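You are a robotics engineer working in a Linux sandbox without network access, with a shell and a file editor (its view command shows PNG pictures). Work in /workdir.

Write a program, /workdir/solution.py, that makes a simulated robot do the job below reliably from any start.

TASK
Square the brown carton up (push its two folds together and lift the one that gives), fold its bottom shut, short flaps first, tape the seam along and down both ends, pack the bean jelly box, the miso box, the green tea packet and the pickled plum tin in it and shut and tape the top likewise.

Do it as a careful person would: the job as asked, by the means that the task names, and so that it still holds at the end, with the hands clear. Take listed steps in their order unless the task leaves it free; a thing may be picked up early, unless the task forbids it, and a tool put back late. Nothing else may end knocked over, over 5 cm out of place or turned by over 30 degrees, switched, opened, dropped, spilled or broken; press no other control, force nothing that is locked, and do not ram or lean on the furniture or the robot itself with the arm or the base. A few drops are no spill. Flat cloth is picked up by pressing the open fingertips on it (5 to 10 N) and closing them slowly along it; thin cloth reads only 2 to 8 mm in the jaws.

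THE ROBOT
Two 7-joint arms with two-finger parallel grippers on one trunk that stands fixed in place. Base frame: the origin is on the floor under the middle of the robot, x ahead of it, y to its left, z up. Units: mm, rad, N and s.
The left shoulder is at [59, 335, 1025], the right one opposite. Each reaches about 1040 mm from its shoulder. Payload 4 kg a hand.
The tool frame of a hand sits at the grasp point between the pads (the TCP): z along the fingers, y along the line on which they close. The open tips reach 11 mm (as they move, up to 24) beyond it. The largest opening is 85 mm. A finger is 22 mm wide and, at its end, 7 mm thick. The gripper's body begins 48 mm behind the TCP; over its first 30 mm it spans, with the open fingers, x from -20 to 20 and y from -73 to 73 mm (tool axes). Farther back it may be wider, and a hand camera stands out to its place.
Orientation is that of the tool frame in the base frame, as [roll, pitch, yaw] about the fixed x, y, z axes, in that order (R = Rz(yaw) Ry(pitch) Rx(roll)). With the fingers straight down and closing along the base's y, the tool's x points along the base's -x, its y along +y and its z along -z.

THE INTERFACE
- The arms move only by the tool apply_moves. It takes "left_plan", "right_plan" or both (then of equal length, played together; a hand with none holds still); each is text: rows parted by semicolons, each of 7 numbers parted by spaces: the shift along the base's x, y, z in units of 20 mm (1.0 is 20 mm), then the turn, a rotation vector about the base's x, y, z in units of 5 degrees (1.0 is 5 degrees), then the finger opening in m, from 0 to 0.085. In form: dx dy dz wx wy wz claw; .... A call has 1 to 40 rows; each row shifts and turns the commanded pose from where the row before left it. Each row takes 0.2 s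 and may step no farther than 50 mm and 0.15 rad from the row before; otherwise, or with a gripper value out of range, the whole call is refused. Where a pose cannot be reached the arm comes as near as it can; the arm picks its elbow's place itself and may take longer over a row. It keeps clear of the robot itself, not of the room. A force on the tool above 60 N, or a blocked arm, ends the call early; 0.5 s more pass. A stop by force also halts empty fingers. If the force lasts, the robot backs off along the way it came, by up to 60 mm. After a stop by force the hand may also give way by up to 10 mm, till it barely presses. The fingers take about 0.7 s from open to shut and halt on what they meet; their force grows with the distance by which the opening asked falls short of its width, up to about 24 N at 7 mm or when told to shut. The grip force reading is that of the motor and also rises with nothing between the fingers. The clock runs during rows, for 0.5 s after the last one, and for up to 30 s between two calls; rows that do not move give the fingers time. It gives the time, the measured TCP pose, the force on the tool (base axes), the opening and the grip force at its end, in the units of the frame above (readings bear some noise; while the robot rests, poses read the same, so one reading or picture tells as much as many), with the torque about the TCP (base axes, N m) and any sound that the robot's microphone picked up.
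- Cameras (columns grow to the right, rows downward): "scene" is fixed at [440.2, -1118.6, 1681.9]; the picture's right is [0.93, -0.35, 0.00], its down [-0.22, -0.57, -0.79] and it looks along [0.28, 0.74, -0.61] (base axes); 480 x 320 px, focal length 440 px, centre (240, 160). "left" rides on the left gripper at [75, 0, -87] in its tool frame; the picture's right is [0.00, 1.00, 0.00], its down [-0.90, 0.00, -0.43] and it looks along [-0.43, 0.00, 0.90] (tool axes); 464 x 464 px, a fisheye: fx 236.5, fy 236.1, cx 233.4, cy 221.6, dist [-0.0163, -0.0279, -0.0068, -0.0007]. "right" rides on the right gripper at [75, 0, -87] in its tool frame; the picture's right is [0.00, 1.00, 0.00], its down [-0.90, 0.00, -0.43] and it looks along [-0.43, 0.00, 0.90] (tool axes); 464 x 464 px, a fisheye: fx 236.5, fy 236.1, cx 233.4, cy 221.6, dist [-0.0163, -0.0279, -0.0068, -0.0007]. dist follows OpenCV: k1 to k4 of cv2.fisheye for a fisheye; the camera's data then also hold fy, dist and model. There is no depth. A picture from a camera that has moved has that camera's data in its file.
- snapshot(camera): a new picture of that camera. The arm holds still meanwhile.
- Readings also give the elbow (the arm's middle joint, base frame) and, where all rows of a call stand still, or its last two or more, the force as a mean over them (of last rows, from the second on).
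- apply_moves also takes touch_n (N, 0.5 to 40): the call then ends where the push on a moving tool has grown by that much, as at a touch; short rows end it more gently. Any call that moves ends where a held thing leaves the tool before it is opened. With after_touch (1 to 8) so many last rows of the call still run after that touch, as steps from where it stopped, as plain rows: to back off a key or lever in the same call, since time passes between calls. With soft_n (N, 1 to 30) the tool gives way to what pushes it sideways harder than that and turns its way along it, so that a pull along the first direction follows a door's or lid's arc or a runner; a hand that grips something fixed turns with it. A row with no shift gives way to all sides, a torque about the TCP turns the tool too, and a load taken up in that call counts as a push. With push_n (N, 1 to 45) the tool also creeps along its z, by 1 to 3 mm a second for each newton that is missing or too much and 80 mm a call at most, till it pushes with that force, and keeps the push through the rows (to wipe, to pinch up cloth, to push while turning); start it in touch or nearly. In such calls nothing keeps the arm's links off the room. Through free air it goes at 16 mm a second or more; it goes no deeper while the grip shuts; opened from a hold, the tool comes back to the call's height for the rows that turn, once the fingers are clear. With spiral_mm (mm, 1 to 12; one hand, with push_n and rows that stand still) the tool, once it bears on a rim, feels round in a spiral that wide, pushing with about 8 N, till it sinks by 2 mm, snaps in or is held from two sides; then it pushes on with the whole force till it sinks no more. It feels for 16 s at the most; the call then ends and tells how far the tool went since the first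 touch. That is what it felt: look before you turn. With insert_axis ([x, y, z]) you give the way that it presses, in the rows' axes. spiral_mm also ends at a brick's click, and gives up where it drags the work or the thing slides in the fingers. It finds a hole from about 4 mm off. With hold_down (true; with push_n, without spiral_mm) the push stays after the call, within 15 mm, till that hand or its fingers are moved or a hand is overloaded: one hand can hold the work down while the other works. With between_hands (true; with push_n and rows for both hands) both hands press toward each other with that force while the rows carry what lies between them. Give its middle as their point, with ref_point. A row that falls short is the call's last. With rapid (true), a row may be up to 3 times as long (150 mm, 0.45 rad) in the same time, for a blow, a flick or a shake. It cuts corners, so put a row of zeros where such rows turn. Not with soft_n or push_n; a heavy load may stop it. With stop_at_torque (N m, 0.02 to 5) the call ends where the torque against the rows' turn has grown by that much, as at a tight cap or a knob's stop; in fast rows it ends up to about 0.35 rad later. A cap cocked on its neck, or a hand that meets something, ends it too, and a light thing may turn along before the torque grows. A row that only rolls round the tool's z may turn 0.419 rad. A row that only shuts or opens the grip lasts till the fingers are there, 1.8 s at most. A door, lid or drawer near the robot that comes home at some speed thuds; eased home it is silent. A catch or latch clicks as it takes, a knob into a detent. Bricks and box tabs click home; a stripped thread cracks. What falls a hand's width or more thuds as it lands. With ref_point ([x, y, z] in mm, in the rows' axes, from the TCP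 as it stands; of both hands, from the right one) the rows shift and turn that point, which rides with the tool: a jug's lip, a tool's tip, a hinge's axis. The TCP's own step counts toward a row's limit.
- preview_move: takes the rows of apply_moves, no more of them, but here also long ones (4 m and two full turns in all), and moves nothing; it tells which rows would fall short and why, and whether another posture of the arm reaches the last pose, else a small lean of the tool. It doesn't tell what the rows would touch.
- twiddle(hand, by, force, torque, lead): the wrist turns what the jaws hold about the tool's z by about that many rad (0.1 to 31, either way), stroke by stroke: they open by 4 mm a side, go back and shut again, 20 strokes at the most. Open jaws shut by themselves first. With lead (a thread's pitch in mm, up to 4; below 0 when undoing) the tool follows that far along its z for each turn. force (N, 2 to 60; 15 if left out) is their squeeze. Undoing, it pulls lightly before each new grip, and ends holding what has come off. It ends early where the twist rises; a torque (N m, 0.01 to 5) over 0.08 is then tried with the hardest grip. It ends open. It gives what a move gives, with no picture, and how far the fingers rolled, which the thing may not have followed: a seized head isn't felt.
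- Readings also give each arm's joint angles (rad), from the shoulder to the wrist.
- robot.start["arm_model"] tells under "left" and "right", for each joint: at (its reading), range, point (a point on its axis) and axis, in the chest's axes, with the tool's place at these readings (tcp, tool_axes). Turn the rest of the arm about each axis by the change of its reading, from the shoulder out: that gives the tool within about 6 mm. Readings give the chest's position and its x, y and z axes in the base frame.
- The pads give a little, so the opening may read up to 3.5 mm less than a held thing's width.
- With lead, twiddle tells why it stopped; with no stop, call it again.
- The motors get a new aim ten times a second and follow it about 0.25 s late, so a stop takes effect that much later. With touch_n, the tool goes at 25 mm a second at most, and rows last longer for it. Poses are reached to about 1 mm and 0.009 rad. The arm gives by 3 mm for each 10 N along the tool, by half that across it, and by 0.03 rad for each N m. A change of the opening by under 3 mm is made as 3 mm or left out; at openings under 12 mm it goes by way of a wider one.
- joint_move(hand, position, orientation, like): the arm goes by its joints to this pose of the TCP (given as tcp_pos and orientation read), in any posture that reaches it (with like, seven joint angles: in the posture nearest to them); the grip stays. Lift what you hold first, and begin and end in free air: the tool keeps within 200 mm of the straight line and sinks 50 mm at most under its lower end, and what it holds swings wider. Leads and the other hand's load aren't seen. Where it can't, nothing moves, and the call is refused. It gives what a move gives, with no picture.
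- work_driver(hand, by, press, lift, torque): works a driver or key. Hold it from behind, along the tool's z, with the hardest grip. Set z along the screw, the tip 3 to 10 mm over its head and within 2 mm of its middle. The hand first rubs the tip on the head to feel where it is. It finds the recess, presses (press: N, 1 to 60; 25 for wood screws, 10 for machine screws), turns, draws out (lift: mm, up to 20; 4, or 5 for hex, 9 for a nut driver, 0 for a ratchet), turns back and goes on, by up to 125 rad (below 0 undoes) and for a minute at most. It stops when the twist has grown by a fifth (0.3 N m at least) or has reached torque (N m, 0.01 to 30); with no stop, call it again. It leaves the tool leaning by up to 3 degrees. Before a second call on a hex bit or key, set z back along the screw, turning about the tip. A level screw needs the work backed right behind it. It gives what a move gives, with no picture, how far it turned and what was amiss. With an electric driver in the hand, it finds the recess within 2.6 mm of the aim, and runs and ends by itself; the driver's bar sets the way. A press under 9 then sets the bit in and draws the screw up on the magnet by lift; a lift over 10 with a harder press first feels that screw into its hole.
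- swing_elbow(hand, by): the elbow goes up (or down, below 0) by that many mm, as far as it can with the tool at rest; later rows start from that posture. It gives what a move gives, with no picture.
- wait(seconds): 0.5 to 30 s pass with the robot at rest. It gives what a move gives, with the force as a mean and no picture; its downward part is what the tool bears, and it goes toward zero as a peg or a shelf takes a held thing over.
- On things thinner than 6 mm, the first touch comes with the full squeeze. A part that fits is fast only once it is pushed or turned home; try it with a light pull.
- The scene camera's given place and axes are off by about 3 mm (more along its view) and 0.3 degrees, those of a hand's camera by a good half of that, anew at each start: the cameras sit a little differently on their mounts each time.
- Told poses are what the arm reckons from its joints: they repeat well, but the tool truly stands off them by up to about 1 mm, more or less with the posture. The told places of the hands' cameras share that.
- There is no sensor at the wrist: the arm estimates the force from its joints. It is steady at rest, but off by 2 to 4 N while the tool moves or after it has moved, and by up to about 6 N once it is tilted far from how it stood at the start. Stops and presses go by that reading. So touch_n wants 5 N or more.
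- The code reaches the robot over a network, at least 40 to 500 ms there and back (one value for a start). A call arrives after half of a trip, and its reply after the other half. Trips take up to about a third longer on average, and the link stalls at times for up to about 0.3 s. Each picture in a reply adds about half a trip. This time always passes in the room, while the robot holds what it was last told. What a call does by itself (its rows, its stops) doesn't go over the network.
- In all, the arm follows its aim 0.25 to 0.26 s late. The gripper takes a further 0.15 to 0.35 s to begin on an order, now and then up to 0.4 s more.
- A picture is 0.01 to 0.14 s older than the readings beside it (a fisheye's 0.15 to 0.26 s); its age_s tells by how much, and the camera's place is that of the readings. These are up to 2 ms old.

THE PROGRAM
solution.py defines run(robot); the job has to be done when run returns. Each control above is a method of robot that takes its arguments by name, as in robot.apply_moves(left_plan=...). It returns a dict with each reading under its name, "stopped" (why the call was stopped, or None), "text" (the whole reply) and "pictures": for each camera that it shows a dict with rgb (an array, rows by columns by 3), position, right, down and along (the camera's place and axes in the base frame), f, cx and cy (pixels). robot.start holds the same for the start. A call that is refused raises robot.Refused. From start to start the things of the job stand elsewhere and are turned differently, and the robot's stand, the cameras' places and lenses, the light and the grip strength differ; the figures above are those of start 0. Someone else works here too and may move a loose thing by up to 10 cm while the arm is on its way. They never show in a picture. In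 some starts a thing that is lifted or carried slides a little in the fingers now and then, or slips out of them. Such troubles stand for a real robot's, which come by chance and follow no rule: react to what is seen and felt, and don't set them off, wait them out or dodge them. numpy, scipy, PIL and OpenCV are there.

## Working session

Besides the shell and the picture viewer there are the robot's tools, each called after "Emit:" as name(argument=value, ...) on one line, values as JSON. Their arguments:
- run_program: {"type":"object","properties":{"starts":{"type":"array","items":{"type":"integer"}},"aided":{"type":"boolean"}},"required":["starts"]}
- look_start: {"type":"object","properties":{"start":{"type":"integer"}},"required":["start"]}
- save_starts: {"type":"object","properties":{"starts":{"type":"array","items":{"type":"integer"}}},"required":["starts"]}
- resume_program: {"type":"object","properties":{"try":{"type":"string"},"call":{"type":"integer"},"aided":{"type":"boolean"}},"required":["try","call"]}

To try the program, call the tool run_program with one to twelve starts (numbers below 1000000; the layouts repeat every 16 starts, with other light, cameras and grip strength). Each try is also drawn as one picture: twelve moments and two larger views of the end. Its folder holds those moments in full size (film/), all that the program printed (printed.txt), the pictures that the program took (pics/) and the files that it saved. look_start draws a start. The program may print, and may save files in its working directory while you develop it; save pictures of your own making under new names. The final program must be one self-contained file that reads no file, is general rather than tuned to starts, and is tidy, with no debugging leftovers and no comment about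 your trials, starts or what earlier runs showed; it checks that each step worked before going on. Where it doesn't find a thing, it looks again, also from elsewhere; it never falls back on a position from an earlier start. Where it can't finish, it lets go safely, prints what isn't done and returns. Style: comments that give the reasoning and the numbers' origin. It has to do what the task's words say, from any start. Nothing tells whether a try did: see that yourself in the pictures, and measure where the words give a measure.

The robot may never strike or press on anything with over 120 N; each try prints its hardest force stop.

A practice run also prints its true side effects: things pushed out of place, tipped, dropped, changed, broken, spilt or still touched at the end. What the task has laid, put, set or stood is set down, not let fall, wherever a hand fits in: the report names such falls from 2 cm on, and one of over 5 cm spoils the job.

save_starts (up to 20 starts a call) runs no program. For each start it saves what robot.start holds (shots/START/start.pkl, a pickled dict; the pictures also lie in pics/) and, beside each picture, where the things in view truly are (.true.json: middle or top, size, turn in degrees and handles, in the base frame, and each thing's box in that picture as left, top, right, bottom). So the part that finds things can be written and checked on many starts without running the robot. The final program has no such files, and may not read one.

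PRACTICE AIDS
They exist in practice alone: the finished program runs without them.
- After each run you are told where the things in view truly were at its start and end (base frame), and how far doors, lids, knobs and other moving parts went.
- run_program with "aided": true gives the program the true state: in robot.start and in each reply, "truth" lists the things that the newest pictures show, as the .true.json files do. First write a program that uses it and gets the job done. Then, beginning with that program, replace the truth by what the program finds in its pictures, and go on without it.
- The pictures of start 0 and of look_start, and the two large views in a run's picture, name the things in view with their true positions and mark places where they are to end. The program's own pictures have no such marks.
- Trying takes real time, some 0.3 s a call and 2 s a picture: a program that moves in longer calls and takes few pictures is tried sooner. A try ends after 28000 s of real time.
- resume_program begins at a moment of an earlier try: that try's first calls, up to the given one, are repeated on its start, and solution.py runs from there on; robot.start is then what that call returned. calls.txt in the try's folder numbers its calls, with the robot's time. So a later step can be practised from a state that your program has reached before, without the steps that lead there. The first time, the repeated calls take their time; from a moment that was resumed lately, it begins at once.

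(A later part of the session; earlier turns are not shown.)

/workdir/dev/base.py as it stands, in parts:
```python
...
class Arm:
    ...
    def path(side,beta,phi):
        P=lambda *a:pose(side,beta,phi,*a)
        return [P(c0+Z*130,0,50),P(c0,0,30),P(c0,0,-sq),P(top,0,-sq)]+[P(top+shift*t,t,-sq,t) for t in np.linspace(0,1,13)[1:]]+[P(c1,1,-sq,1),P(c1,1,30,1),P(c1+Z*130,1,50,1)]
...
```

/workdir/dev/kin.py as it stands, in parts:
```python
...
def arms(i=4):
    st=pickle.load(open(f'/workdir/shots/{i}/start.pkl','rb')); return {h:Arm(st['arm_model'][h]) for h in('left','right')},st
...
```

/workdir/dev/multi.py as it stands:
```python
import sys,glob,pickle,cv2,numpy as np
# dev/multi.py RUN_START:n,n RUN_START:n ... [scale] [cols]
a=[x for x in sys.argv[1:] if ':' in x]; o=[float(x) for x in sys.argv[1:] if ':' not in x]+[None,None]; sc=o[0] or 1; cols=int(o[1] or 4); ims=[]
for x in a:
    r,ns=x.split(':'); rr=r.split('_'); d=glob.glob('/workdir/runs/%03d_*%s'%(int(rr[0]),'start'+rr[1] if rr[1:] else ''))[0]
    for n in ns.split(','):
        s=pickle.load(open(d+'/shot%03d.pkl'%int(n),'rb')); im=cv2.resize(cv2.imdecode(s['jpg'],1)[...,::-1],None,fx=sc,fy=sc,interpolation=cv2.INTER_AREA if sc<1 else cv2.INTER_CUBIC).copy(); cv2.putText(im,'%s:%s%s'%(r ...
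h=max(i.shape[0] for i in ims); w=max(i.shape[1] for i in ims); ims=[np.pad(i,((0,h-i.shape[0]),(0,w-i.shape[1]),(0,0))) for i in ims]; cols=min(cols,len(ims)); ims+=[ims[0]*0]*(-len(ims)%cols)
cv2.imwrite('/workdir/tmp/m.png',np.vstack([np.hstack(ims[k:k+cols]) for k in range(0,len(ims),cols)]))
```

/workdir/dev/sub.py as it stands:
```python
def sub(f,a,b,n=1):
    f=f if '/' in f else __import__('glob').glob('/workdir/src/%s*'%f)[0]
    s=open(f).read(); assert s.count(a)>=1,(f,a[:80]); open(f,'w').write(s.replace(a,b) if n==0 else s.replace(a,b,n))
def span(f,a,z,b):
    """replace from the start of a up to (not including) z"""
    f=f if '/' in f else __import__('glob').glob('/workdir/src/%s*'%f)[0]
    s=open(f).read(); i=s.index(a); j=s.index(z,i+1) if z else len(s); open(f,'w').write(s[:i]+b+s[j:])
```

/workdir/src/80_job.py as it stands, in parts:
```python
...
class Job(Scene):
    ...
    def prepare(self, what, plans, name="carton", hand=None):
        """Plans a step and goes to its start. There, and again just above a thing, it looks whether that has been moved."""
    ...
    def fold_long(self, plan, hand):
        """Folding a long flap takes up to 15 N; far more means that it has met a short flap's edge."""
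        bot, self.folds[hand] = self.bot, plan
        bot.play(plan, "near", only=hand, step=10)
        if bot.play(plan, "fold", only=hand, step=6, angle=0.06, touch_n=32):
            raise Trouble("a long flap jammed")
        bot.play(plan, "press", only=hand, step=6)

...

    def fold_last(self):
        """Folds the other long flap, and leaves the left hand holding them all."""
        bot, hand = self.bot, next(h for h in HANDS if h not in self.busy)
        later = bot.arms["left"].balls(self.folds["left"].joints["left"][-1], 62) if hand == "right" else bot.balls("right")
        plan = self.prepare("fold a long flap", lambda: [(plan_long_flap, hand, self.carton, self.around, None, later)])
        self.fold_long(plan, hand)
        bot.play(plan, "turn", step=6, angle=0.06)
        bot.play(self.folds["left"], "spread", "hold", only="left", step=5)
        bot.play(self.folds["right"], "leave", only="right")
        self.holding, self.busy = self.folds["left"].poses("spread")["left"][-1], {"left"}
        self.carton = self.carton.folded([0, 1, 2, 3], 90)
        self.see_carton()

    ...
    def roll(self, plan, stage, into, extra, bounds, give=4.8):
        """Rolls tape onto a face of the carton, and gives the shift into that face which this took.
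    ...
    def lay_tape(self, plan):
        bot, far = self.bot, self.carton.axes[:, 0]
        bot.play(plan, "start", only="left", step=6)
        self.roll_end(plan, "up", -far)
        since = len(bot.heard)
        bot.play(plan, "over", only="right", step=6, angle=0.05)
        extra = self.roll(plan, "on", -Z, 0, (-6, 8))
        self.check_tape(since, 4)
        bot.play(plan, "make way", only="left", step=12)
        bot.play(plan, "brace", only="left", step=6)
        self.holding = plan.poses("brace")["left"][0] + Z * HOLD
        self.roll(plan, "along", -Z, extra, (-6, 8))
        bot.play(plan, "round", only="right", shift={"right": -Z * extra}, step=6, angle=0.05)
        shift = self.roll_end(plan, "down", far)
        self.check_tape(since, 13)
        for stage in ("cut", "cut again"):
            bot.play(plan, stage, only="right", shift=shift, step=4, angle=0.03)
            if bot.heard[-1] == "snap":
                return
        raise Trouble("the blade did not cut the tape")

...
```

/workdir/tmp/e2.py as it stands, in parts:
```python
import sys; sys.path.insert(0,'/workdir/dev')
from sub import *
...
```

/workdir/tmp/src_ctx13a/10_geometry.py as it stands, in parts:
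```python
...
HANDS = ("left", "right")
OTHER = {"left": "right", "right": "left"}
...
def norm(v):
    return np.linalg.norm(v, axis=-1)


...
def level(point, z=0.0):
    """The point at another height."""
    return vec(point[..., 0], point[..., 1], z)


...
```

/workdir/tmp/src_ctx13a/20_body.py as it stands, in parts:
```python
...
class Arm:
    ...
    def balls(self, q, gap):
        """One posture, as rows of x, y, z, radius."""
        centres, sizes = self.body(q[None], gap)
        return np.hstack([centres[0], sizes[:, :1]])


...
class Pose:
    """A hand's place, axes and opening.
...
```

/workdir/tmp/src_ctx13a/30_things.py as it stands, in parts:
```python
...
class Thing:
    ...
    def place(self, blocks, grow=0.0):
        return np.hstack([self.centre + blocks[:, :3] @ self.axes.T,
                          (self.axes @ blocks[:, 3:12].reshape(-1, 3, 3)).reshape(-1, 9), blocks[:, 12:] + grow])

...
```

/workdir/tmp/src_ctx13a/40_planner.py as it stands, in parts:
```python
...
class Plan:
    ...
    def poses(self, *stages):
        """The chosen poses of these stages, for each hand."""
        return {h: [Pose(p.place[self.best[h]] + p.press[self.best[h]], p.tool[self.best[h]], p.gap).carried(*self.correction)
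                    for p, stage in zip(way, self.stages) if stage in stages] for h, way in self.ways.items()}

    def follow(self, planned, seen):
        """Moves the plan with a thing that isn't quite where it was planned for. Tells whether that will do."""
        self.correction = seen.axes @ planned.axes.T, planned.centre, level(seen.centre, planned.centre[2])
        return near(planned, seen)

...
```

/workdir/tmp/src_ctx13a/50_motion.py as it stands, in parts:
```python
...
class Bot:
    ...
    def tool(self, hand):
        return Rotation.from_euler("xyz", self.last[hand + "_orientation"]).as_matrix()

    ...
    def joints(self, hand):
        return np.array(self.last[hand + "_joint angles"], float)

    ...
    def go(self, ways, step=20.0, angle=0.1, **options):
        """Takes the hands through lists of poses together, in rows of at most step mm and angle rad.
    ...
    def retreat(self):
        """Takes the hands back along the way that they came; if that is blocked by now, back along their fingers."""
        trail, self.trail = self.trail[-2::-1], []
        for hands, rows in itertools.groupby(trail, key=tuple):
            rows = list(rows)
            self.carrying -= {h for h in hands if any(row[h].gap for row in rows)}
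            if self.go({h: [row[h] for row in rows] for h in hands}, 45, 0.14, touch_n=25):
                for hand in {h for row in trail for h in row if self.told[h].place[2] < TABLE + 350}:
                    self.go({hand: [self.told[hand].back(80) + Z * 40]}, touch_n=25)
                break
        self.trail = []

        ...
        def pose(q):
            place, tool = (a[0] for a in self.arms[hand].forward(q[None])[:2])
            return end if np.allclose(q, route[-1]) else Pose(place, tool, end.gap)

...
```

Emit:
resume_program(try="067_start407", call=112, aided=true)

```text
start 407: the program ran to its end; ended at 624 s after 126 calls; force stops 0; side effects: none; picture: runs/071_start407/film.png
truly, at the start (base frame, mm): bean jelly box middle [564.0, 171.0, 758.0], turned 100.0 degrees; brown carton inside top [635.0, -105.0, 818.0], turned -90.0 degrees; miso box middle [648.0, 145.0, 764.0], turned 100.0 degrees; green tea packet middle [729.0, 158.0, 762.0], turned 100.0 degrees; pickled plum tin middle [675.0, 247.0, 765.0], turned 100.0 degrees; brown carton back bottom flap middle [591.0, -255.0, 751.0], turned to 0.0 degrees (shut 90.0, open 0.0); brown carton front bottom flap middle [591.0, -105.0, 742.0], turned to 0.0 degrees (shut 90.0, open 0.0); brown carton left bottom flap middle [595.0, -70.0, 748.0], turned to 0.0 degrees (shut 90.0, open 0.0); brown carton back wall middle [680.0, -255.0, 751.0], turned to 178.0 degrees (shut 90.0, open 0.0); brown carton left wall middle [680.0, -70.0, 748.0], turned to 2.0 degrees (shut 90.0, open 0.0); green tray middle [645.0, 185.0, 747.0], turned 100.0 degrees; brown carton back top flap middle [769.0, -255.0, 751.0], turned to 0.0 degrees (shut 90.0, open 0.0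); brown carton front top flap middle [769.0, -105.0, 742.0], turned to 0.0 degrees (shut 90.0, open 0.0); brown carton left top flap middle [765.0, -70.0, 748.0], turned to 0.0 degrees (shut 90.0, open 0.0)
truly, at the end (base frame, mm): brown carton middle [560.0, -170.0, 866.0], turned -41.0 degrees; bean jelly box middle [564.0, 171.0, 758.0], turned 100.0 degrees; brown carton inside top [610.0, -112.0, 911.0], turned -41.0 degrees; miso box middle [648.0, 145.0, 764.0], turned 100.0 degrees; green tea packet middle [729.0, 158.0, 762.0], turned 100.0 degrees; pickled plum tin middle [675.0, 247.0, 765.0], turned 100.0 degrees; brown carton front bottom flap middle [585.0, -141.0, 917.0], turned to 90.0 degrees (shut 90.0, open 0.0); brown carton left bottom flap middle [555.0, -65.0, 913.0], turned to 90.0 degrees (shut 90.0, open 0.0); brown carton back bottom flap middle [637.0, -84.0, 917.0], turned to 90.3 degrees (shut 90.0, open 0.0); brown carton right bottom flap middle [667.0, -160.0, 913.0], turned to 90.0 degrees (shut 90.0, open 0.0); brown carton left wall middle [526.0, -40.0, 866.0], turned to 89.0 degrees (shut 90.0, open 0.0); brown carton right wall middle [696.0, -186.0, 866.0], turned to 89.0 degrees (shut 90.0, open 0.0); brown carton back wall middle [662.0, -55.0, 866.0], turned to 91.0 degrees (shut 90.0, open 0.0); brown carton front top flap middle [561.0, -170.0, 778.0], turned to 1.2 degrees (shut 90.0, open 0.0); brown carton left top flap middle [526.0, -40.0, 782.0], turned to -0.0 degrees (shut 90.0, open 0.0); brown carton right top flap middle [696.0, -186.0, 782.0], turned to 0.0 degrees (shut 90.0, open 0.0)
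truly, parts that move: brown carton back bottom flap turns from 90 (shut) to 0 (open) degrees: 0 at the start, 0 to 90.3 on the way, 90.3 at the end; brown carton front bottom flap turns from 90 (shut) to 0 (open) degrees: 0 at the start, 0 to 90.3 on the way, 90 at the end; brown carton left bottom flap turns from 90 (shut) to 0 (open) degrees: 0 at the start, 0 to 90 on the way, 90 at the end; brown carton back wall turns from 90 (shut) to 0 (open) degrees: 178 at the start, 90.8 to 178 on the way, 91 at the end; brown carton left wall turns from 90 (shut) to 0 (open) degrees: 2 at the start, 2 to 89.2 on the way, 89 at the end; brown carton back top flap turns from 90 (shut) to 0 (open) degrees: 0 at the start, 0 to 0 on the way, 0 at the end; brown carton front top flap turns from 90 (shut) to 0 (open) degrees: 0 at the start, 0 to 2.8 on the way, 1.2 at the end; brown carton left top flap turns from 90 (shut) to 0 (open) degrees: 0 at the start, 0 to 0 on the way, -0 at the end
```

```bash
cd /workdir; cat runs/071*/log.txt | grep -v "^ *[0-9]* *[0-9]*  *R e" | sed -E 's/[0-9.>-]*>[0-9.>-]*//g' | cut -c1-230
```

```text
== 7 tape the bottom  call 112  t=328
 plan take the tape gun =1.00 1.00 1s ['r az-180 ln30']
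  116   339 hover     R e[0 1 0] F[1 0 0] g51  
  117   343 on        R e[0 0 0] F[ 2 -1 -1] g51  
  119   348 up        R e[1 0 0] F[ 1  1 -6] g22  
   grip call 120 place [-47.7 -18.   -0.2] slant 49 stayed False centre err [-3. -0. -2.]
 plan tape the seam =0.84  13s ['r az-160 ln59', 'l az87 ln44']
   grip call 128 place [-48.8 -18.   -1.9] slant 49 stayed True centre err [-3.  0. -0.]
  129   392 start     L e[ 1 -2 13] F[-3  2 18] g64  
  ROLL up x3.1 ['rip', 'rip', 'rip'] e[ 4 -1  0] F[ 4  1 -6] T[-0.1 -1.3 -0.3] g22.4 r[ 0.1 -2.1 -0.2] | tilt89 lean9(-3) sw1 cen[180  -3 181] err[2 1 0]
  136   404 over      R e[1 0 0] F[ 2  1 -5] g22  
  ROLL on x1.2 ['rip', 'rip', 'rip', 'rip'] e[0 0 4] F[-1  1  2] T[ 0.2 -0.9 -0.3] g22.1 r[ 0.1 -0.9  0.2] | tilt89 lean39(28) sw-0 cen[ 10  -2 212] err[2 0 0]
  145   418 make way  L e[1 0 1] F[-2  0 -1] g0  
  146   420 brace     L e[ 1 -1 11] F[-5  3 18] g0  
  ROLL along x8.0 ['rip', 'rip', 'rip', 'rip', 'rip', 'rip'] e[1 0 3] F[2 0 2] T[ 0.1 -1.3  0.2] g22.7 r[ 0.3 -2.2 -0.3] | tilt87 lean73(60) sw1 cen[-193   -3  174] err[2 1 1]
FAILED 7 tape the bottom call 155 Trouble('forced') 
PRINT As I went to tape the bottom: forced.
== 7 tape the bottom  call 155  t=436 AGAIN
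   grip call 156 place [-48.4 -18.   -3.9] slant 49 stayed True centre err [-3.  1.  1.]
 plan put the tape gun back =1.00 1.00 1s ['r az-180 ln40']
   grip call 162 place [-47.9 -18.   -0.7] slant 50 stayed True centre err [-3.  1. -2.]
 plan take the tape gun =1.00 1.00 1s ['r az-180 ln30']
  168   470 hover     R e[0 0 0] F[2 1 0] g50  
  169   474 on        R e[0 0 0] F[0 0 1] g50  
  171   480 up        R e[1 0 0] F[ 2  0 -5] g22  
   grip call 172 place [-48.3 -18.    1.7] slant 50 stayed False centre err [-2.  1. -3.]
 plan tape the seam =0.77  12s ['r az-160 ln61', 'l az87 ln44']
   grip call 180 place [-47.1 -18.   -4.1] slant 49 stayed True centre err [-3.  0.  0.]
  181   518 start     L e[ 1 -1 11] F[-4  2 17] g0  
  ROLL up x2.9 ['rip', 'rip', 'rip'] e[ 4 -2  1] F[ 6  2 -6] T[ 0.1 -1.2  0.1] g22.7 r[-0.3 -2.  -0.3] | tilt90 lean9(-2) sw-0 cen[179  -5 182] err[ 3  1 -1]
  188   530 over      R e[ 0 -1  1] F[ 1  0 -6] g22  
  ROLL on x1.3 ['rip', 'rip', 'rip', 'rip', 'rip'] e[0 0 4] F[0 0 3] T[-0.1 -0.5  0.3] g22.1 r[-0.1 -1.   0.1] | tilt90 lean38(27) sw-0 cen[ 14  -4 213] err[4 0 0]
  197   542 make way  L e[ 0 -1 -1] F[-2  0 -2] g0  
  198   544 brace     L e[ 1 -1 11] F[-3  4 16] g0  
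  ROLL along x8.0 ['rip', 'rip', 'rip', 'rip', 'rip', 'rip'] e[ 1 -1  4] F[1 1 4] T[-0.1 -1.3 -0.1] g22.7 r[ 0.3 -2.2 -0.3] | tilt88 lean72(60) sw-0 cen[-193   -5  174] err[ 4  1 -1]
  207   561 round     R e[0 1 0] F[ 0  2 -5] g22  rip
  ROLL down x1.0 ['rip', 'rip', 'rip'] e[-5  1  2] F[-7  1 -5] T[-0.1  0.7 -0.1] g22.7 r[0.1 1.2 0.4] | tilt91 lean65(57) sw1 cen[-210   -6  123] err[ 5 -3  2]
  217   574 cut       R e[-2  2  1] F[-3  4 -7] g23  snap
  219   579 let go    R e[0 1 1] F[ 1  1 -6] g22 L e[1 0 0] F[ 0 -3 -2] g0  
   grip call 221 place [-49.9 -18.   -3.4] slant 52 stayed False centre err [-2.  1. -1.]
 plan put the tape gun back =1.00 1.00 1s ['r az-180 ln38']
   grip call 229 place [-48.5 -18.   -2.1] slant 50 stayed False centre err [-3.  1. -2.]
 plan put the tape gun back =1.00 1.00 1s ['r az-180 ln39']
   grip call 231 place [-49.4 -18.    0.1] slant 51 stayed True centre err [-3.  1. -4.]
 plan look =1.00 1.00 0s ['r az-142 ln19']
PRINT The carton is packed, and taped shut at both ends.
== END call 238 t=624 {'rip': 32, 'snap': 2}
```

```bash
cd /workdir; ls runs/071_start407/shot*; python3 dev/multi.py 71_407:221,238 1 2 2>&1 | tail -1; ls runs/071_start407/pics | tail -4
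```

```text
runs/071_start407/shot120.pkl
runs/071_start407/shot128.pkl
runs/071_start407/shot156.pkl
runs/071_start407/shot162.pkl
runs/071_start407/shot172.pkl
runs/071_start407/shot180.pkl
runs/071_start407/shot220.pkl
runs/071_start407/shot221.pkl
runs/071_start407/shot229.pkl
runs/071_start407/shot231.pkl
runs/071_start407/shot238.pkl
271_right.json
271_right.png
279_right.json
279_right.png
```

```bash
cd /workdir; python3 dev/multi.py 71_407:220,238 1 2
```

```text
(no output)
```

View /workdir/tmp/m.png

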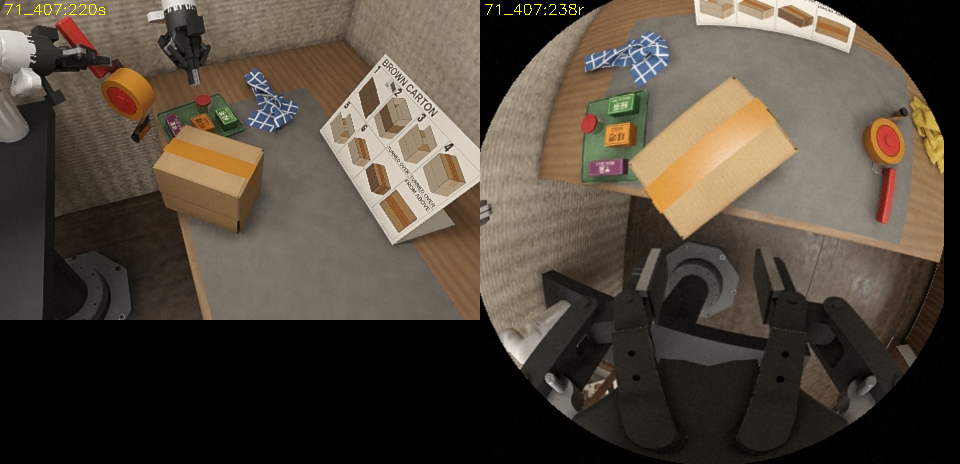

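```bash
cd /workdir; cat > tmp/e3.py <<'EOF'
import sys; sys.path.insert(0,'/workdir/dev')
from sub import *
sub('80','self.roll(plan, "along", -Z, extra, (-6, 8))','self.roll(plan, "along", -Z, extra, (extra - 3, extra + 3))')
sub('50','''        trail, self.trail = self.trail[-2::-1], []
''','''        trail, self.trail = self.trail[::-1], []
        # After a jam the last rows lie beyond where the hands have got.
        off = [max(norm(self.place(h) - pose.place) for h, pose in row.items()) for row in trail] + [np.inf]
        trail = trail[next((k + 1 for k in range(len(trail)) if off[k] < off[k + 1]), 0):]
''')
EOF
python3 tmp/e3.py; awk -v a=5 -v b=6 '/^==/{k=$2} k>=a&&k<=b' runs/065_start408/log.txt | sed -E 's/[0-9.>-]*>[0-9.>-]*//g' | cut -c1-200 | head -70; grep -n "^==\|FAILED" runs/065_start408/log.txt | cut -c1-150 | tail -22
```

```text
== 5 fold the bottom's short flaps and a long one  call 108  t=457
 plan fold a short flap =1.00 1.00 5s ['r az-29 ln11']
  115   482 fold      R e[0 0 1] F[0 1 5] g0 
   see_flaps carton call 119 moved 1mm 0deg err [ 1 -2  0] 0deg skew 90.3/90.4 0.64/158/43.2
 plan fold a short flap =1.00 1.00 2s ['r az-155 ln20']
  126   518 fold      R e[0 0 2] F[ 0 -2  5] g0 
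   see_flaps carton call 130 moved 6mm 1deg err [-1 -3  0] 0deg skew 90.3/87.8 0.68/248/74.0
 plan fold a long flap =0.89  58s ['r az-104 ln6', 'l az126 ln52']
  139   571 over      R e[0 1 0] F[0 0 1] g85 
  140   575 catch+spa R e[0 0 1] F[ 1 -1  4] g85 
  144   587 fold      L e[-2 -2  7] F[-2 -4  6] g0 
  145   589 press     L e[-2 -2 10] F[-3 -4  8] g0 
  146   591 withdraw  R e[-1  0  0] F[1 0 1] g85 
  147   598 turn      L e[-2 -2  7] F[-4 -2  6] g0 
== 6 fold its last flap  call 147  t=598
 plan fold a long flap =1.00 1.00 3s ['r az-142 ln38']
   see_carton carton call 152 moved 20mm 2deg err [-2 -3  0] 1deg skew 89.6/89.8 0.66/113/22.3
 plan fold a long flap =1.00 1.00 4s ['r az-147 ln30']
  157   623 fold      R e[ 1 -1 19] F[-3 -1  7] g0 stopped in row 25 (right hand): the force on the tool changed by as much as was asked
FAILED 6 fold its last flap call 157 Trouble('a long flap jammed') 
PRINT As I went to fold its last flap: a long flap jammed.
  158   624           R e[ 25  76 -87] F[-2  0  8] g0 stopped in row 2 (right hand): the force on the tool changed by as much as was asked
== 6 fold its last flap  call 159  t=630 AGAIN
 plan fold a long flap =1.00 1.00 2s ['r az-125 ln22']
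   !!see_carton carton call 162 moved 4mm 2deg err [-2 -3  0] 1deg skew 90.8/90.9 flaps [[0, 0, 0, 0], [0, 94, 90, 94]]/[[1, 0, 2, 0], [36, 90, 90, 90]] 0.47/64/14.4
  164   643 fold      R e[ 1 -2 20] F[-2 -2  7] g0 stopped in row 26 (right hand): the force on the tool changed by as much as was asked
FAILED 6 fold its last flap call 164 Trouble('a long flap jammed') 
PRINT As I went to fold its last flap: a long flap jammed.
  165   644           R e[ 29  85 -86] F[-2 -3  7] g0 stopped in row 2 (right hand): the force on the tool changed by as much as was asked
== 6 fold its last flap  call 166  t=650 AGAIN
 plan fold a long flap =1.00 1.00 1s ['r az-136 ln26']
   !!see_carton carton call 169 moved 5mm 2deg err [-1 -3  0] 1deg skew 91.3/91.3 flaps [[0, 0, 0, 0], [0, 94, 90, 94]]/[[0, 0, 3, 0], [38, 90, 90, 90]] 0.44/50/12.6
  171   662 fold      R e[ 2  1 19] F[-3 -1  7] g0 stopped in row 26 (right hand): the force on the tool changed by as much as was asked
FAILED 6 fold its last flap call 171 Trouble('a long flap jammed') 
PRINT As I went to fold its last flap: a long flap jammed.
== 6 fold its last flap  call 172  t=670 AGAIN
 plan fold a long flap =1.00 1.00 1s ['r az-157 ln43']
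   !!see_carton carton call 175 moved 5mm 4deg err [-2 -3  0] 1deg skew 93.2/92.5 flaps [[0, 0, 0, 0], [0, 94, 90, 94]]/[[1, 0, 2, 0], [39, 90, 90, 90]] 0.44/56/10.5
 plan fold a long flap =1.00 1.00 1s ['r az-141 ln44']
      unconvincing carton call 178 0.41/44/9.9 err [-1 -3  0] 1deg skew 93.0/92.5 flaps [[0, 0, 0, 0], [0, 94, 90, 94]]/[[1, 0, 2, 0], [39, 90, 90, 90]]
   !!see_carton carton call 178 moved 0mm 0deg err [-2 -3  0] 1deg skew 93.2/92.5 flaps [[0, 0, 0, 0], [0, 94, 90, 94]]/[[1, 0, 2, 0], [39, 90, 90, 90]] 0.41/44/9.9
  180   689 fold      R e[ 1  9 23] F[-1 -4  8] g0 stopped in row 24 (right hand): the force on the tool changed by as much as was asked
FAILED 6 fold its last flap call 180 Trouble('a long flap jammed') 
PRINT As I went to fold its last flap: a long flap jammed.
  181   690           R e[ 13  86 -83] F[-2 -2  7] g0 stopped in row 1 (right hand): the force on the tool changed by as much as was asked
PRINT Not done: fold its last flap; tape the bottom; put the tape gun back and check the seam; turn the carton over; put it in place; pack the bean jelly box; pack the miso box; pack the green tea pac
1:== 0 find the things  call 0  t=0
8:== 1 choose where to work  call 7  t=26
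10:== 2 square the carton  call 7  t=26
56:== 3 stand the carton bottom up  call 78  t=372
64:== 4 put it in place  call 94  t=423
67:== 5 fold the bottom's short flaps and a long one  call 108  t=457
81:== 6 fold its last flap  call 147  t=598
86:FAILED 6 fold its last flap call 157 Trouble('a long flap jammed') 
89:== 6 fold its last flap  call 159  t=630 AGAIN
93:FAILED 6 fold its last flap call 164 Trouble('a long flap jammed') 
96:== 6 fold its last flap  call 166  t=650 AGAIN
100:FAILED 6 fold its last flap call 171 Trouble('a long flap jammed') 
102:== 6 fold its last flap  call 172  t=670 AGAIN
109:FAILED 6 fold its last flap call 180 Trouble('a long flap jammed') 
113:== END call 183 t=701 {'rip': 0, 'snap': 0}
```

```bash
cd /workdir; cat > tmp/e4.py <<'EOF'
import sys; sys.path.insert(0,'/workdir/dev')
from sub import *
span('80','    def fold_last(self)','        self.fold_long(plan, hand)\n','''    def reseat(self, hand):
        """A hand that holds a long flap may have dragged the carton, and be in the other flap's way. Then it eases
        off and slides to its place. Tells whether it had to.
        """
        bot, plan = self.bot, self.folds[hand]
        plan.follow(plan.result, self.carton)
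        seat = plan.poses("press", "turn")[hand][-1]
        off = norm(level(seat.place - bot.told[hand].place)) > 7
        bot.go({hand: [Pose(level(bot.place(hand), seat.place[2] + 20), bot.tool(hand), 0), seat + Z * 20] * int(off) + [seat]}, step=5)
        return off

    def fold_last(self):
        """Folds the other long flap, and leaves the left hand holding them all."""
        bot, hand, plan = self.bot, next(h for h in HANDS if h not in self.busy), None
        later = bot.arms["left"].balls(self.folds["left"].joints["left"][-1], 62) if hand == "right" else bot.balls("right")
        for _ in range(3):
            if not self.reseat(OTHER[hand]) and plan:
                break
            plan = self.prepare("fold a long flap", lambda: [(plan_long_flap, hand, self.carton, self.around, None, later)])
''')
EOF
python3 tmp/e4.py; awk -v a=3 -v b=6 '/^==/{k=$2} k>=a&&k<=b' runs/067_start412/log.txt | sed -E 's/[0-9.>-]*>[0-9.>-]*//g' | cut -c1-220 | head -70
```

```text
== 3 stand the carton bottom up  call 34  t=138
 plan turn the carton =1.00  reach 1.00 5s ['r az-167 ln52', 'l az78 ln53']
   42   163 take      R e[-3 -3 -1] F[-9 -6  4] g60 L e[8 4 0] F[6 6 1] g0  
   43   170 turn      R e[-3 -3 -1] F[-6 -6  3] g60 L e[ 7  4 -2] F[6 4 2] g0  
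   44   173 set       R e[ 0  1 -1] F[0 2 3] g60 L e[-1  0  0] F[ 0 -2  0] g0  
== 4 put it in place  call 45  t=175
 plan move the carton =1.00 1.00 1s ['r az10 ln4']
   53   198 drag+set  R e[0 0 0] F[1 1 1] g4  
 plan move the carton =1.00  1.00 5s ['l az67 ln52', 'r az-112 ln1']
   62   224 drag+set  L e[ 0 -1  0] F[ 0 -1  1] g4 R e[0 0 0] F[-2  0  0] g4  
== 5 fold the bottom's short flaps and a long one  call 64  t=227
 plan fold a short flap =1.00 1.00 1s ['r az26 ln16']
   crease tilt 16 lean -24 roll 90 0,7 0,7fl[11] 0,7fl[24] 0,3fl[39] 0,1fl[49] 0,1fl[61] 0,0fl[74] 0,1fl[86] 0,0 0,0 0,0
   flaps [ 0.  70.1  0.  -0. ] skew 91.4
 plan fold a short flap =1.00 1.00 1s ['r az19 ln13']
   crease tilt 10 lean 1 roll 270 2,9C[300]fl[70] 2,9fl[14,70] 1,2C[-9015]fl[38,70] 0,2C[40-6]fl[44,70] 1,1C[4-1-6]fl[52,70] 0,1C[3-1-3]fl[63,70] 0,0fl[74,70] 0,0fl[87,70] 0,1fl[70] 0,0fl[70] 0,0fl[70]
   flaps [ 0.  70.1  0.  68.9] skew 92.6
 PLAN FAIL move the carton ['', 'reach', 'reach', 'reach']
      why: -1.00 apart near2 link7-link0 ; -0.48 l reach start0 ; -0.29 l set11 link3 s7
      why: left reach 0 ; right reach 446
      why: left reach 0 ; right reach 450 drag5 261 b[-7 16  7] s13
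      why: left reach 0 ; right reach 410 drag5 237 b[-7 16  7] s19
FAILED 5 fold the bottom's short flaps and a long one call 102 NoWay('no way to move the carton') 
PRINT As I went to fold the bottom's short flaps and a long one: no way to move the carton.
== 5 fold the bottom's short flaps and a long one  call 104  t=328 AGAIN
 PLAN FAIL move the carton ['', 'reach', 'reach', 'reach']
      why: -0.48 l reach start0 ; -0.45 apart drag5 link7-link0 ; -0.29 l set11 link3 s7
      why: left reach 0 ; right reach 447
      why: left reach 0 ; right reach 457
      why: left reach 0 ; right reach 412
FAILED 5 fold the bottom's short flaps and a long one call 104 NoWay('no way to move the carton') 
PRINT As I went to fold the bottom's short flaps and a long one: no way to move the carton.
== 5 fold the bottom's short flaps and a long one  call 104  t=328 AGAIN
 PLAN FAIL move the carton ['-6.33', 'reach', 'reach', 'reach']
      why: -1.63 l ease leave14[ 1.6  1.2 -2.1 -0.2  3.   1.3 -1.1] ; -1.12 apart drag4 link7-link0 ; -0.95 l reach start0
      why: left reach 0 ; right reach 445
      why: left reach 0 ; right reach 455 drag5 261 b[-7 16  7] s13
      why: left reach 0 ; right reach 388
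FAILED 5 fold the bottom's short flaps and a long one call 104 NoWay('no way to move the carton') 
PRINT As I went to fold the bottom's short flaps and a long one: no way to move the carton.
== 5 fold the bottom's short flaps and a long one  call 104  t=328 AGAIN
 PLAN FAIL move the carton ['', 'reach', 'reach', 'reach']
      why: -0.52 apart near3 link7-link0 ; -0.48 l reach start0 ; -0.29 l set11 link3 s7
      why: left reach 0 ; right reach 449
      why: left reach 0 ; right reach 443
      why: left reach 0 ; right reach 412
FAILED 5 fold the bottom's short flaps and a long one call 104 NoWay('no way to move the carton') 
PRINT As I went to fold the bottom's short flaps and a long one: no way to move the carton.
PRINT Not done: fold the bottom's short flaps and a long one; fold its last flap; tape the bottom.
```

```bash
cd /workdir; awk -v a=4 -v b=5 '/^==/{k=$2} k>=a&&k<=b' runs/065_start412/log.txt | sed -E 's/[0-9.>-]*>[0-9.>-]*//g' | cut -c1-220 | head -32; cat src/60_vision.py | sed -n 1,175p
```

```text
== 4 put it in place  call 63  t=239
 plan move the carton =1.00 1.00 3s ['r az179 ln2']
   75   274 drag+set  R e[0 0 1] F[ 1 -2  1] g4 
 plan move the carton =1.00 -11.17  11s ['l az67 ln54', 'r az67 ln0']
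   89   311 drag+set  L e[1 0 1] F[ 2 -1  0] g4 R e[0 0 0] F[0 1 1] g4 
== 5 fold the bottom's short flaps and a long one  call 93  t=315
 plan fold a short flap =1.00 1.00 5s ['r az-66 ln9']
  101   346 fold      R e[0 0 1] F[-1  1  4] g0 
   see_flaps carton call 105 moved 1mm 1deg err [1 0 0] 0deg skew 88.6/89.6 0.64/160/64.5
 plan fold a short flap =1.00 1.00 4s ['r az-117 ln13']
  112   386 fold      R e[0 0 1] F[-3  0  6] g0 
   !!see_flaps carton call 116 moved 0mm 0deg err [-105   50    0] 1deg skew 88.6/92.8 flaps [[0, 0, 0, 0], [0, 70, 0, 68]]/[[1, 0, 1, 0], [0, 69, 0, 19]] 0.61/224/78.8
 plan fold a long flap =0.88  47s ['r az-110 ln8', 'l az125 ln59']
   !!see_carton carton call 126 moved 114mm 1deg err [-1  1  0] 1deg skew 94.2/92.8 flaps [[0, 0, 0, 0], [0, 70, 0, 68]]/[[1, 0, 1, 0], [0, 69, 0, 19]] 0.45/107/55.8
 PLAN FAIL fold a long flap ['-12.13', '-10.34']
      why: -5.07 l ease fold16[ 1.   1.8  0.8 -0.8  3.  -0.8 -1.9] ; -1.27 l reach fold13 ; -0.97 l turn29 [ -7  40 -45] s19
      why: -4.91 l ease fold15[ 1.3  1.8 -0.3 -0.7  0.4  0.9 -2.8] ; -1.04 l reach fold12 ; 0.75 r catch3 [ 7 46  7] s22
FAILED 5 fold the bottom's short flaps and a long one call 126 NoWay('no way to fold a long flap') 
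PRINT As I went to fold the bottom's short flaps and a long one: no way to fold a long flap.
== 5 fold the bottom's short flaps and a long one  call 126  t=439 AGAIN
 plan move the carton =1.00 1.00 1s ['r az158 ln1']
   !!see_carton carton call 132 moved 6mm 0deg err [ 1 -1  0] 0deg skew 93.0/92.8 flaps [[0, 0, 0, 0], [0, 70, 0, 68]]/[[0, 0, 1, 0], [0, 69, 0, 15]] 0.59/181/79.2
  135   473 drag+set  R e[1 0 0] F[-2  1  1] g4 
   !!see_carton carton call 139 moved 1mm 0deg err [ 1 -1  0] 0deg skew 92.5/92.7 flaps [[0, 0, 0, 0], [0, 70, 0, 68]]/[[0, 0, 1, 0], [0, 69, 0, 15]] 0.64/211/68.4
 PLAN FAIL move the carton ['', 'reach', 'reach', 'reach']
      why: -0.30 l reach leave14 ; -0.29 apart drag4 link7-link0 ; 0.74 l start0 link3 s7
      why: left reach 0 ; right reach 439
      why: left reach 0 ; right reach 396
      why: left reach 0 ; right reach 444 drag5 243 b[ 7 16  7] s19
FAILED 5 fold the bottom's short flaps and a long one call 139 NoWay('no way to move the carton') 
PRINT As I went to fold the bottom's short flaps and a long one: no way to move the carton.
== 5 fold the bottom's short flaps and a long one  call 140  t=503 AGAIN


# ---------------------------------------------------------------------------------------
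# Seeing
# ---------------------------------------------------------------------------------------

# A tint is (log red/green, log green/blue) less that of the grey mat, which takes out shade and colour cast.
# For each colour, as measured in pictures: its tint's direction, how far that may be off, and its least size.
COLOURS = {"card": (60, 24, 0.16), "orange": (54, 18, 0.3), "red": (-1, 18, 0.28), "purple": (-38, 16, 0.2),
           "green": (136, 36, 0.08), "deep green": (133, 18, 0.3)}
GREY, WOOD = np.array([0.08, 0.12]), np.array([0.21, 0.26])     # the mat itself, to within 0.17; the table's tint


class View:
    """A picture, its camera, and how far along each pixel's ray the robot is in the way."""

    def __init__(self, picture, robot_balls=(), grey=GREY):
        self.rgb = np.asarray(picture["rgb"])[..., :3].astype(np.float32)
        self.place = np.array(picture["position"], float)
        self.axes = np.column_stack([picture[k] for k in ("right", "down", "along")]).astype(float)
        self.focal = np.array([picture["f"], picture.get("fy", picture["f"])])
        self.middle = np.array([picture["cx"], picture["cy"]]) - 0.5    # counted from the first pixel's middle
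        self.dist = np.array(picture["dist"]) if picture.get("model") == "fisheye" else None

        # The cameras squeeze what is nearly white together; the second term draws it apart again.
        smooth = cv2.GaussianBlur(self.rgb, (0, 0), 0.9)
        logs = np.log(smooth + 6) - 0.15 * np.log(1.04 - smooth / 255)
        self.raw_tint = logs[..., :2] - logs[..., 1:]
        self.against(grey)
        # Shadows have edges too, so brightness counts for less than tint.
        features = np.dstack([self.raw_tint, logs.mean(2) / 3])
        self.slopes = np.gradient(features, axis=1), np.gradient(features, axis=0)

        self.free = np.full(self.rgb.shape[:2], 1e4, np.float32)
        for *centre, radius in sorted(robot_balls, key=lambda ball: -norm(ball[:3] - self.place)):
            away, radius = norm(centre - self.place), max(radius + 4, 8)
            if (centre - self.place) @ self.axes[:, 2] > radius + 15:
                pixel = self.project(np.array(centre))[0]
                cv2.circle(self.free, pixel.astype(int), int(1.1 * self.focal[0] * np.arcsin(radius / away)), away - radius, -1)

    def against(self, grey):
        """Works out how much each pixel is like each colour, given the mat's own tint."""
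        self.tint = (self.raw_tint - grey).astype(np.float32)
        size, hue = norm(self.tint), bearing(self.tint)
        self.like = {name: np.clip((width - np.abs(hue - middle)) / 8 + 0.5, 0, 1) * np.clip(1.5 * size / least - 1, 0, 1)
                     for name, (middle, width, least) in COLOURS.items()}
        return self

    def grey(self, points):
        """The camera's colour cast, from points all over the table: the mat's is the common tint that goes with the wood's."""
        pixels, seen = self.shows(points)
        tints = self.sample(self.raw_tint, pixels[seen])
        common = lambda offset, within: (cdist(tints + offset, tints) < within).sum(1)
        return tints[(common(0, 0.025) * (common(WOOD, 0.06) + 5) * (norm(tints - GREY) < 0.2)).argmax()]

    def project(self, points):
        """The pixels of points, and which of them lie in the picture."""
        local = (points - self.place) @ self.axes
        if self.dist is None:
            plane, ahead = local[..., :2] / np.maximum(local[..., 2:], 1), local[..., 2] > 1
        else:
            off = norm(local[..., :2]) + 1e-9
            angle = np.arctan2(off, local[..., 2])
            bent = angle * (1 + np.polyval(np.append(self.dist[::-1], 0), angle ** 2))
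            plane, ahead = local[..., :2] * col(bent / off), angle < 1.06    # beyond, the lens's rim is dark
        pixels = self.middle + self.focal * plane
        return pixels, ahead & (pixels > 1).all(-1) & (pixels < np.array(self.rgb.shape[1::-1]) - 2).all(-1)

    def shows(self, points):
        """The same, but leaving out the points that the robot hides."""
        pixels, seen = self.project(points)
        return pixels, seen & (norm(points - self.place) < self.sample(self.free, pixels, cv2.INTER_NEAREST))

    @staticmethod
    def sample(image, pixels, how=cv2.INTER_LINEAR):
        flat = pixels.reshape(-1, 2).astype(np.float32)
        padded = np.resize(flat, (len(flat) // 1000 + 1, 1000, 2))      # remap takes no very long rows
        values = cv2.remap(image, padded, None, how, borderMode=cv2.BORDER_REPLICATE)
        return values.reshape(-1, *image.shape[2:])[:len(flat)].reshape(*pixels.shape[:-1], *image.shape[2:])

    def likeness(self, pixels, colours):
        """How much the pixels have their colours, which are given along the last axis."""
        like = np.zeros(pixels.shape[:-1])
        for name in set(colours) & set(COLOURS):
            like[..., colours == name] = self.sample(self.like[name], pixels[..., colours == name, :])
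        return like

    def cast(self, points, solids):
        """For the rays through points: how far they go till they meet a block, which that is, and its face's normal."""
        axes = solids[:, 3:12].reshape(-1, 3, 3).astype(np.float32)
        start = apply(flip(axes), self.place - solids[:, :3]).T[:, :, None].astype(np.float32)
        way = axes.transpose(2, 0, 1) @ unit(points - self.place).T.astype(np.float32) + 1e-9
        half = np.copysign(solids[:, 12:].T[:, :, None].astype(np.float32), way)
        enter = (-half - start) / way
        reach = np.where((enter.max(0) < ((half - start) / way).min(0)) & (enter.max(0) > 0), enter.max(0), 1e4)
        first, each = reach.argmin(0), np.arange(len(points))
        return reach[first, each], first, axes[first, :, enter[:, first, each].argmax(0)]


def on_blocks(solids, which, local):
    """Points that are given in their blocks' own frames."""
    return solids[which, :3] + apply(solids[which, 3:12].reshape(-1, 3, 3), local)


def block_edges(solids, step):
    """Points along all edges that aren't very short: their block, their place in its frame, and the edge's direction there."""
    found = []
    for k, half in enumerate(solids[:, 12:]):
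        for axis in np.flatnonzero(half > 2.5):
            count = int(np.ceil(2 * half[axis] / step))
            found += [(k, *np.roll((t, a, b), axis) * half, *np.eye(3)[axis])
                      for t in (2 * np.arange(count) + 1) / count - 1 for a in (-1, 1) for b in (-1, 1)]
    found = np.array(found)
    return found[:, 0].astype(int), found[:, 1:4], found[:, 4:]


class Fit:
    """Lays a model over the edges in some views.

    model(numbers) gives its blocks, and colours one colour for each block. The numbers are
    sought within about spread of those at the start; others are blocks that may hide it.
    """

    OFFSETS = np.arange(-20, 20.1, 0.5)     # mm to either side of an edge of the model

    def __init__(self, views, model, colours, start, spread, others, random):
        self.views, self.model, self.colours, self.others = views, model, np.append(colours, "none"), others
        self.numbers, spread = np.array(start, float), np.array(spread, float)
        solids = model(self.numbers)
        self.edges = block_edges(solids, np.clip(np.ptp(corners(solids), axis=(0, 1)).max() / 22, 5, 14))
        for share, blurs in ((1, (5, 3.5, 2.5, 2)), (0.25, (2, 1.5, 1.5))):
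            slopes, marks = self.marks(spread)
            self.support = self.worth = self.grasp = 0.0
            if len(marks) < 10:
                return
            best, each = np.zeros((1, len(spread))), np.arange(len(marks))
            for k, blur in enumerate(blurs):
                blurred = np.minimum(marks @ np.exp(-(self.OFFSETS[:, None] - self.OFFSETS) ** 2 / (2 * blur ** 2)), 1)
                steps = best[random.integers(len(best), size=500)]
                steps[20:] += random.normal(0, share * 0.5 ** k, (480, len(spread)))
                found = blurred[each, np.clip(np.rint(steps @ slopes * 2).astype(int) + 40, 0, 80)]
                # What the views don't tell stays as it was.
                order = np.argsort(dot(*[steps + (self.numbers - start) / spread] * 2) - found.sum(1))[:12]
                best, found = steps[order], found[order[0]]
            self.numbers = self.numbers + best[:4].mean(0) * spread
        self.support, self.worth = found.mean(), (found - 0.25).sum()
        # How many edge points hold it in the way in which it is least sure; a round thing's turn doesn't count.
        levers = np.array([slope / np.abs(slope).max() for slope in slopes[:3] if np.abs(slope).max() > 1.2])
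        self.grasp = np.linalg.eigvalsh(levers * found @ levers.T)[0]

    def convincing(self, support=0.44):
        """Right fits have 0.44 to 0.9 of their edges borne out; wrong ones that line up with some of them, about 0.35."""
        return self.support > support and self.worth > 12 and self.grasp > 2.5

    def marks(self, spread):
        """For each edge point in view: how each number shifts it, and how well the picture's edges beside it would suit."""
        which, local, direction = self.edges
        solids = self.model(self.numbers)
        points = on_blocks(solids, which, local)
        ways = on_blocks(solids, which, local + direction) - points
        shifts = np.array([on_blocks(self.model(self.numbers + step / 20), which, local) - points for step in np.diag(spread)]) * 20
        everything, slopes, marks = np.vstack([solids, self.others]), [np.zeros((len(spread), 0))], [np.zeros((0, 81))]
        for view in self.views:
            sideways, away = np.cross(ways, unit(points - view.place)), norm(points - view.place)
            use = np.flatnonzero(view.shows(points)[1] & (norm(sideways) > 0.4) & (away > 60) & (away < 800))
            use = use[view.cast(points[use], everything)[0] > away[use] - 2.5]
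            # An edge shows where the rays on its two sides meet different colours, slopes or depths.
            sideways = unit(sideways[use])
            (far, one, face), (other_far, two, other_face) = (view.cast(points[use] + sideways * s, everything) for s in (-1.7, 1.7))
            colours = [self.colours[np.where(f < 1e4, np.minimum(k, len(solids)), -1)] for f, k in ((far, one), (other_far, two))]
            real = (colours[0] != colours[1]) | (colours[0] != "none") & ((np.abs(dot(face, other_face)) < 0.8) | (np.abs(far - other_far) > 25))
            use, sideways = use[real], sideways[real]
            if not len(use):
                continue
            pixels, seen = view.shows(points[use] + self.OFFSETS[:, None, None] * sideways)
```

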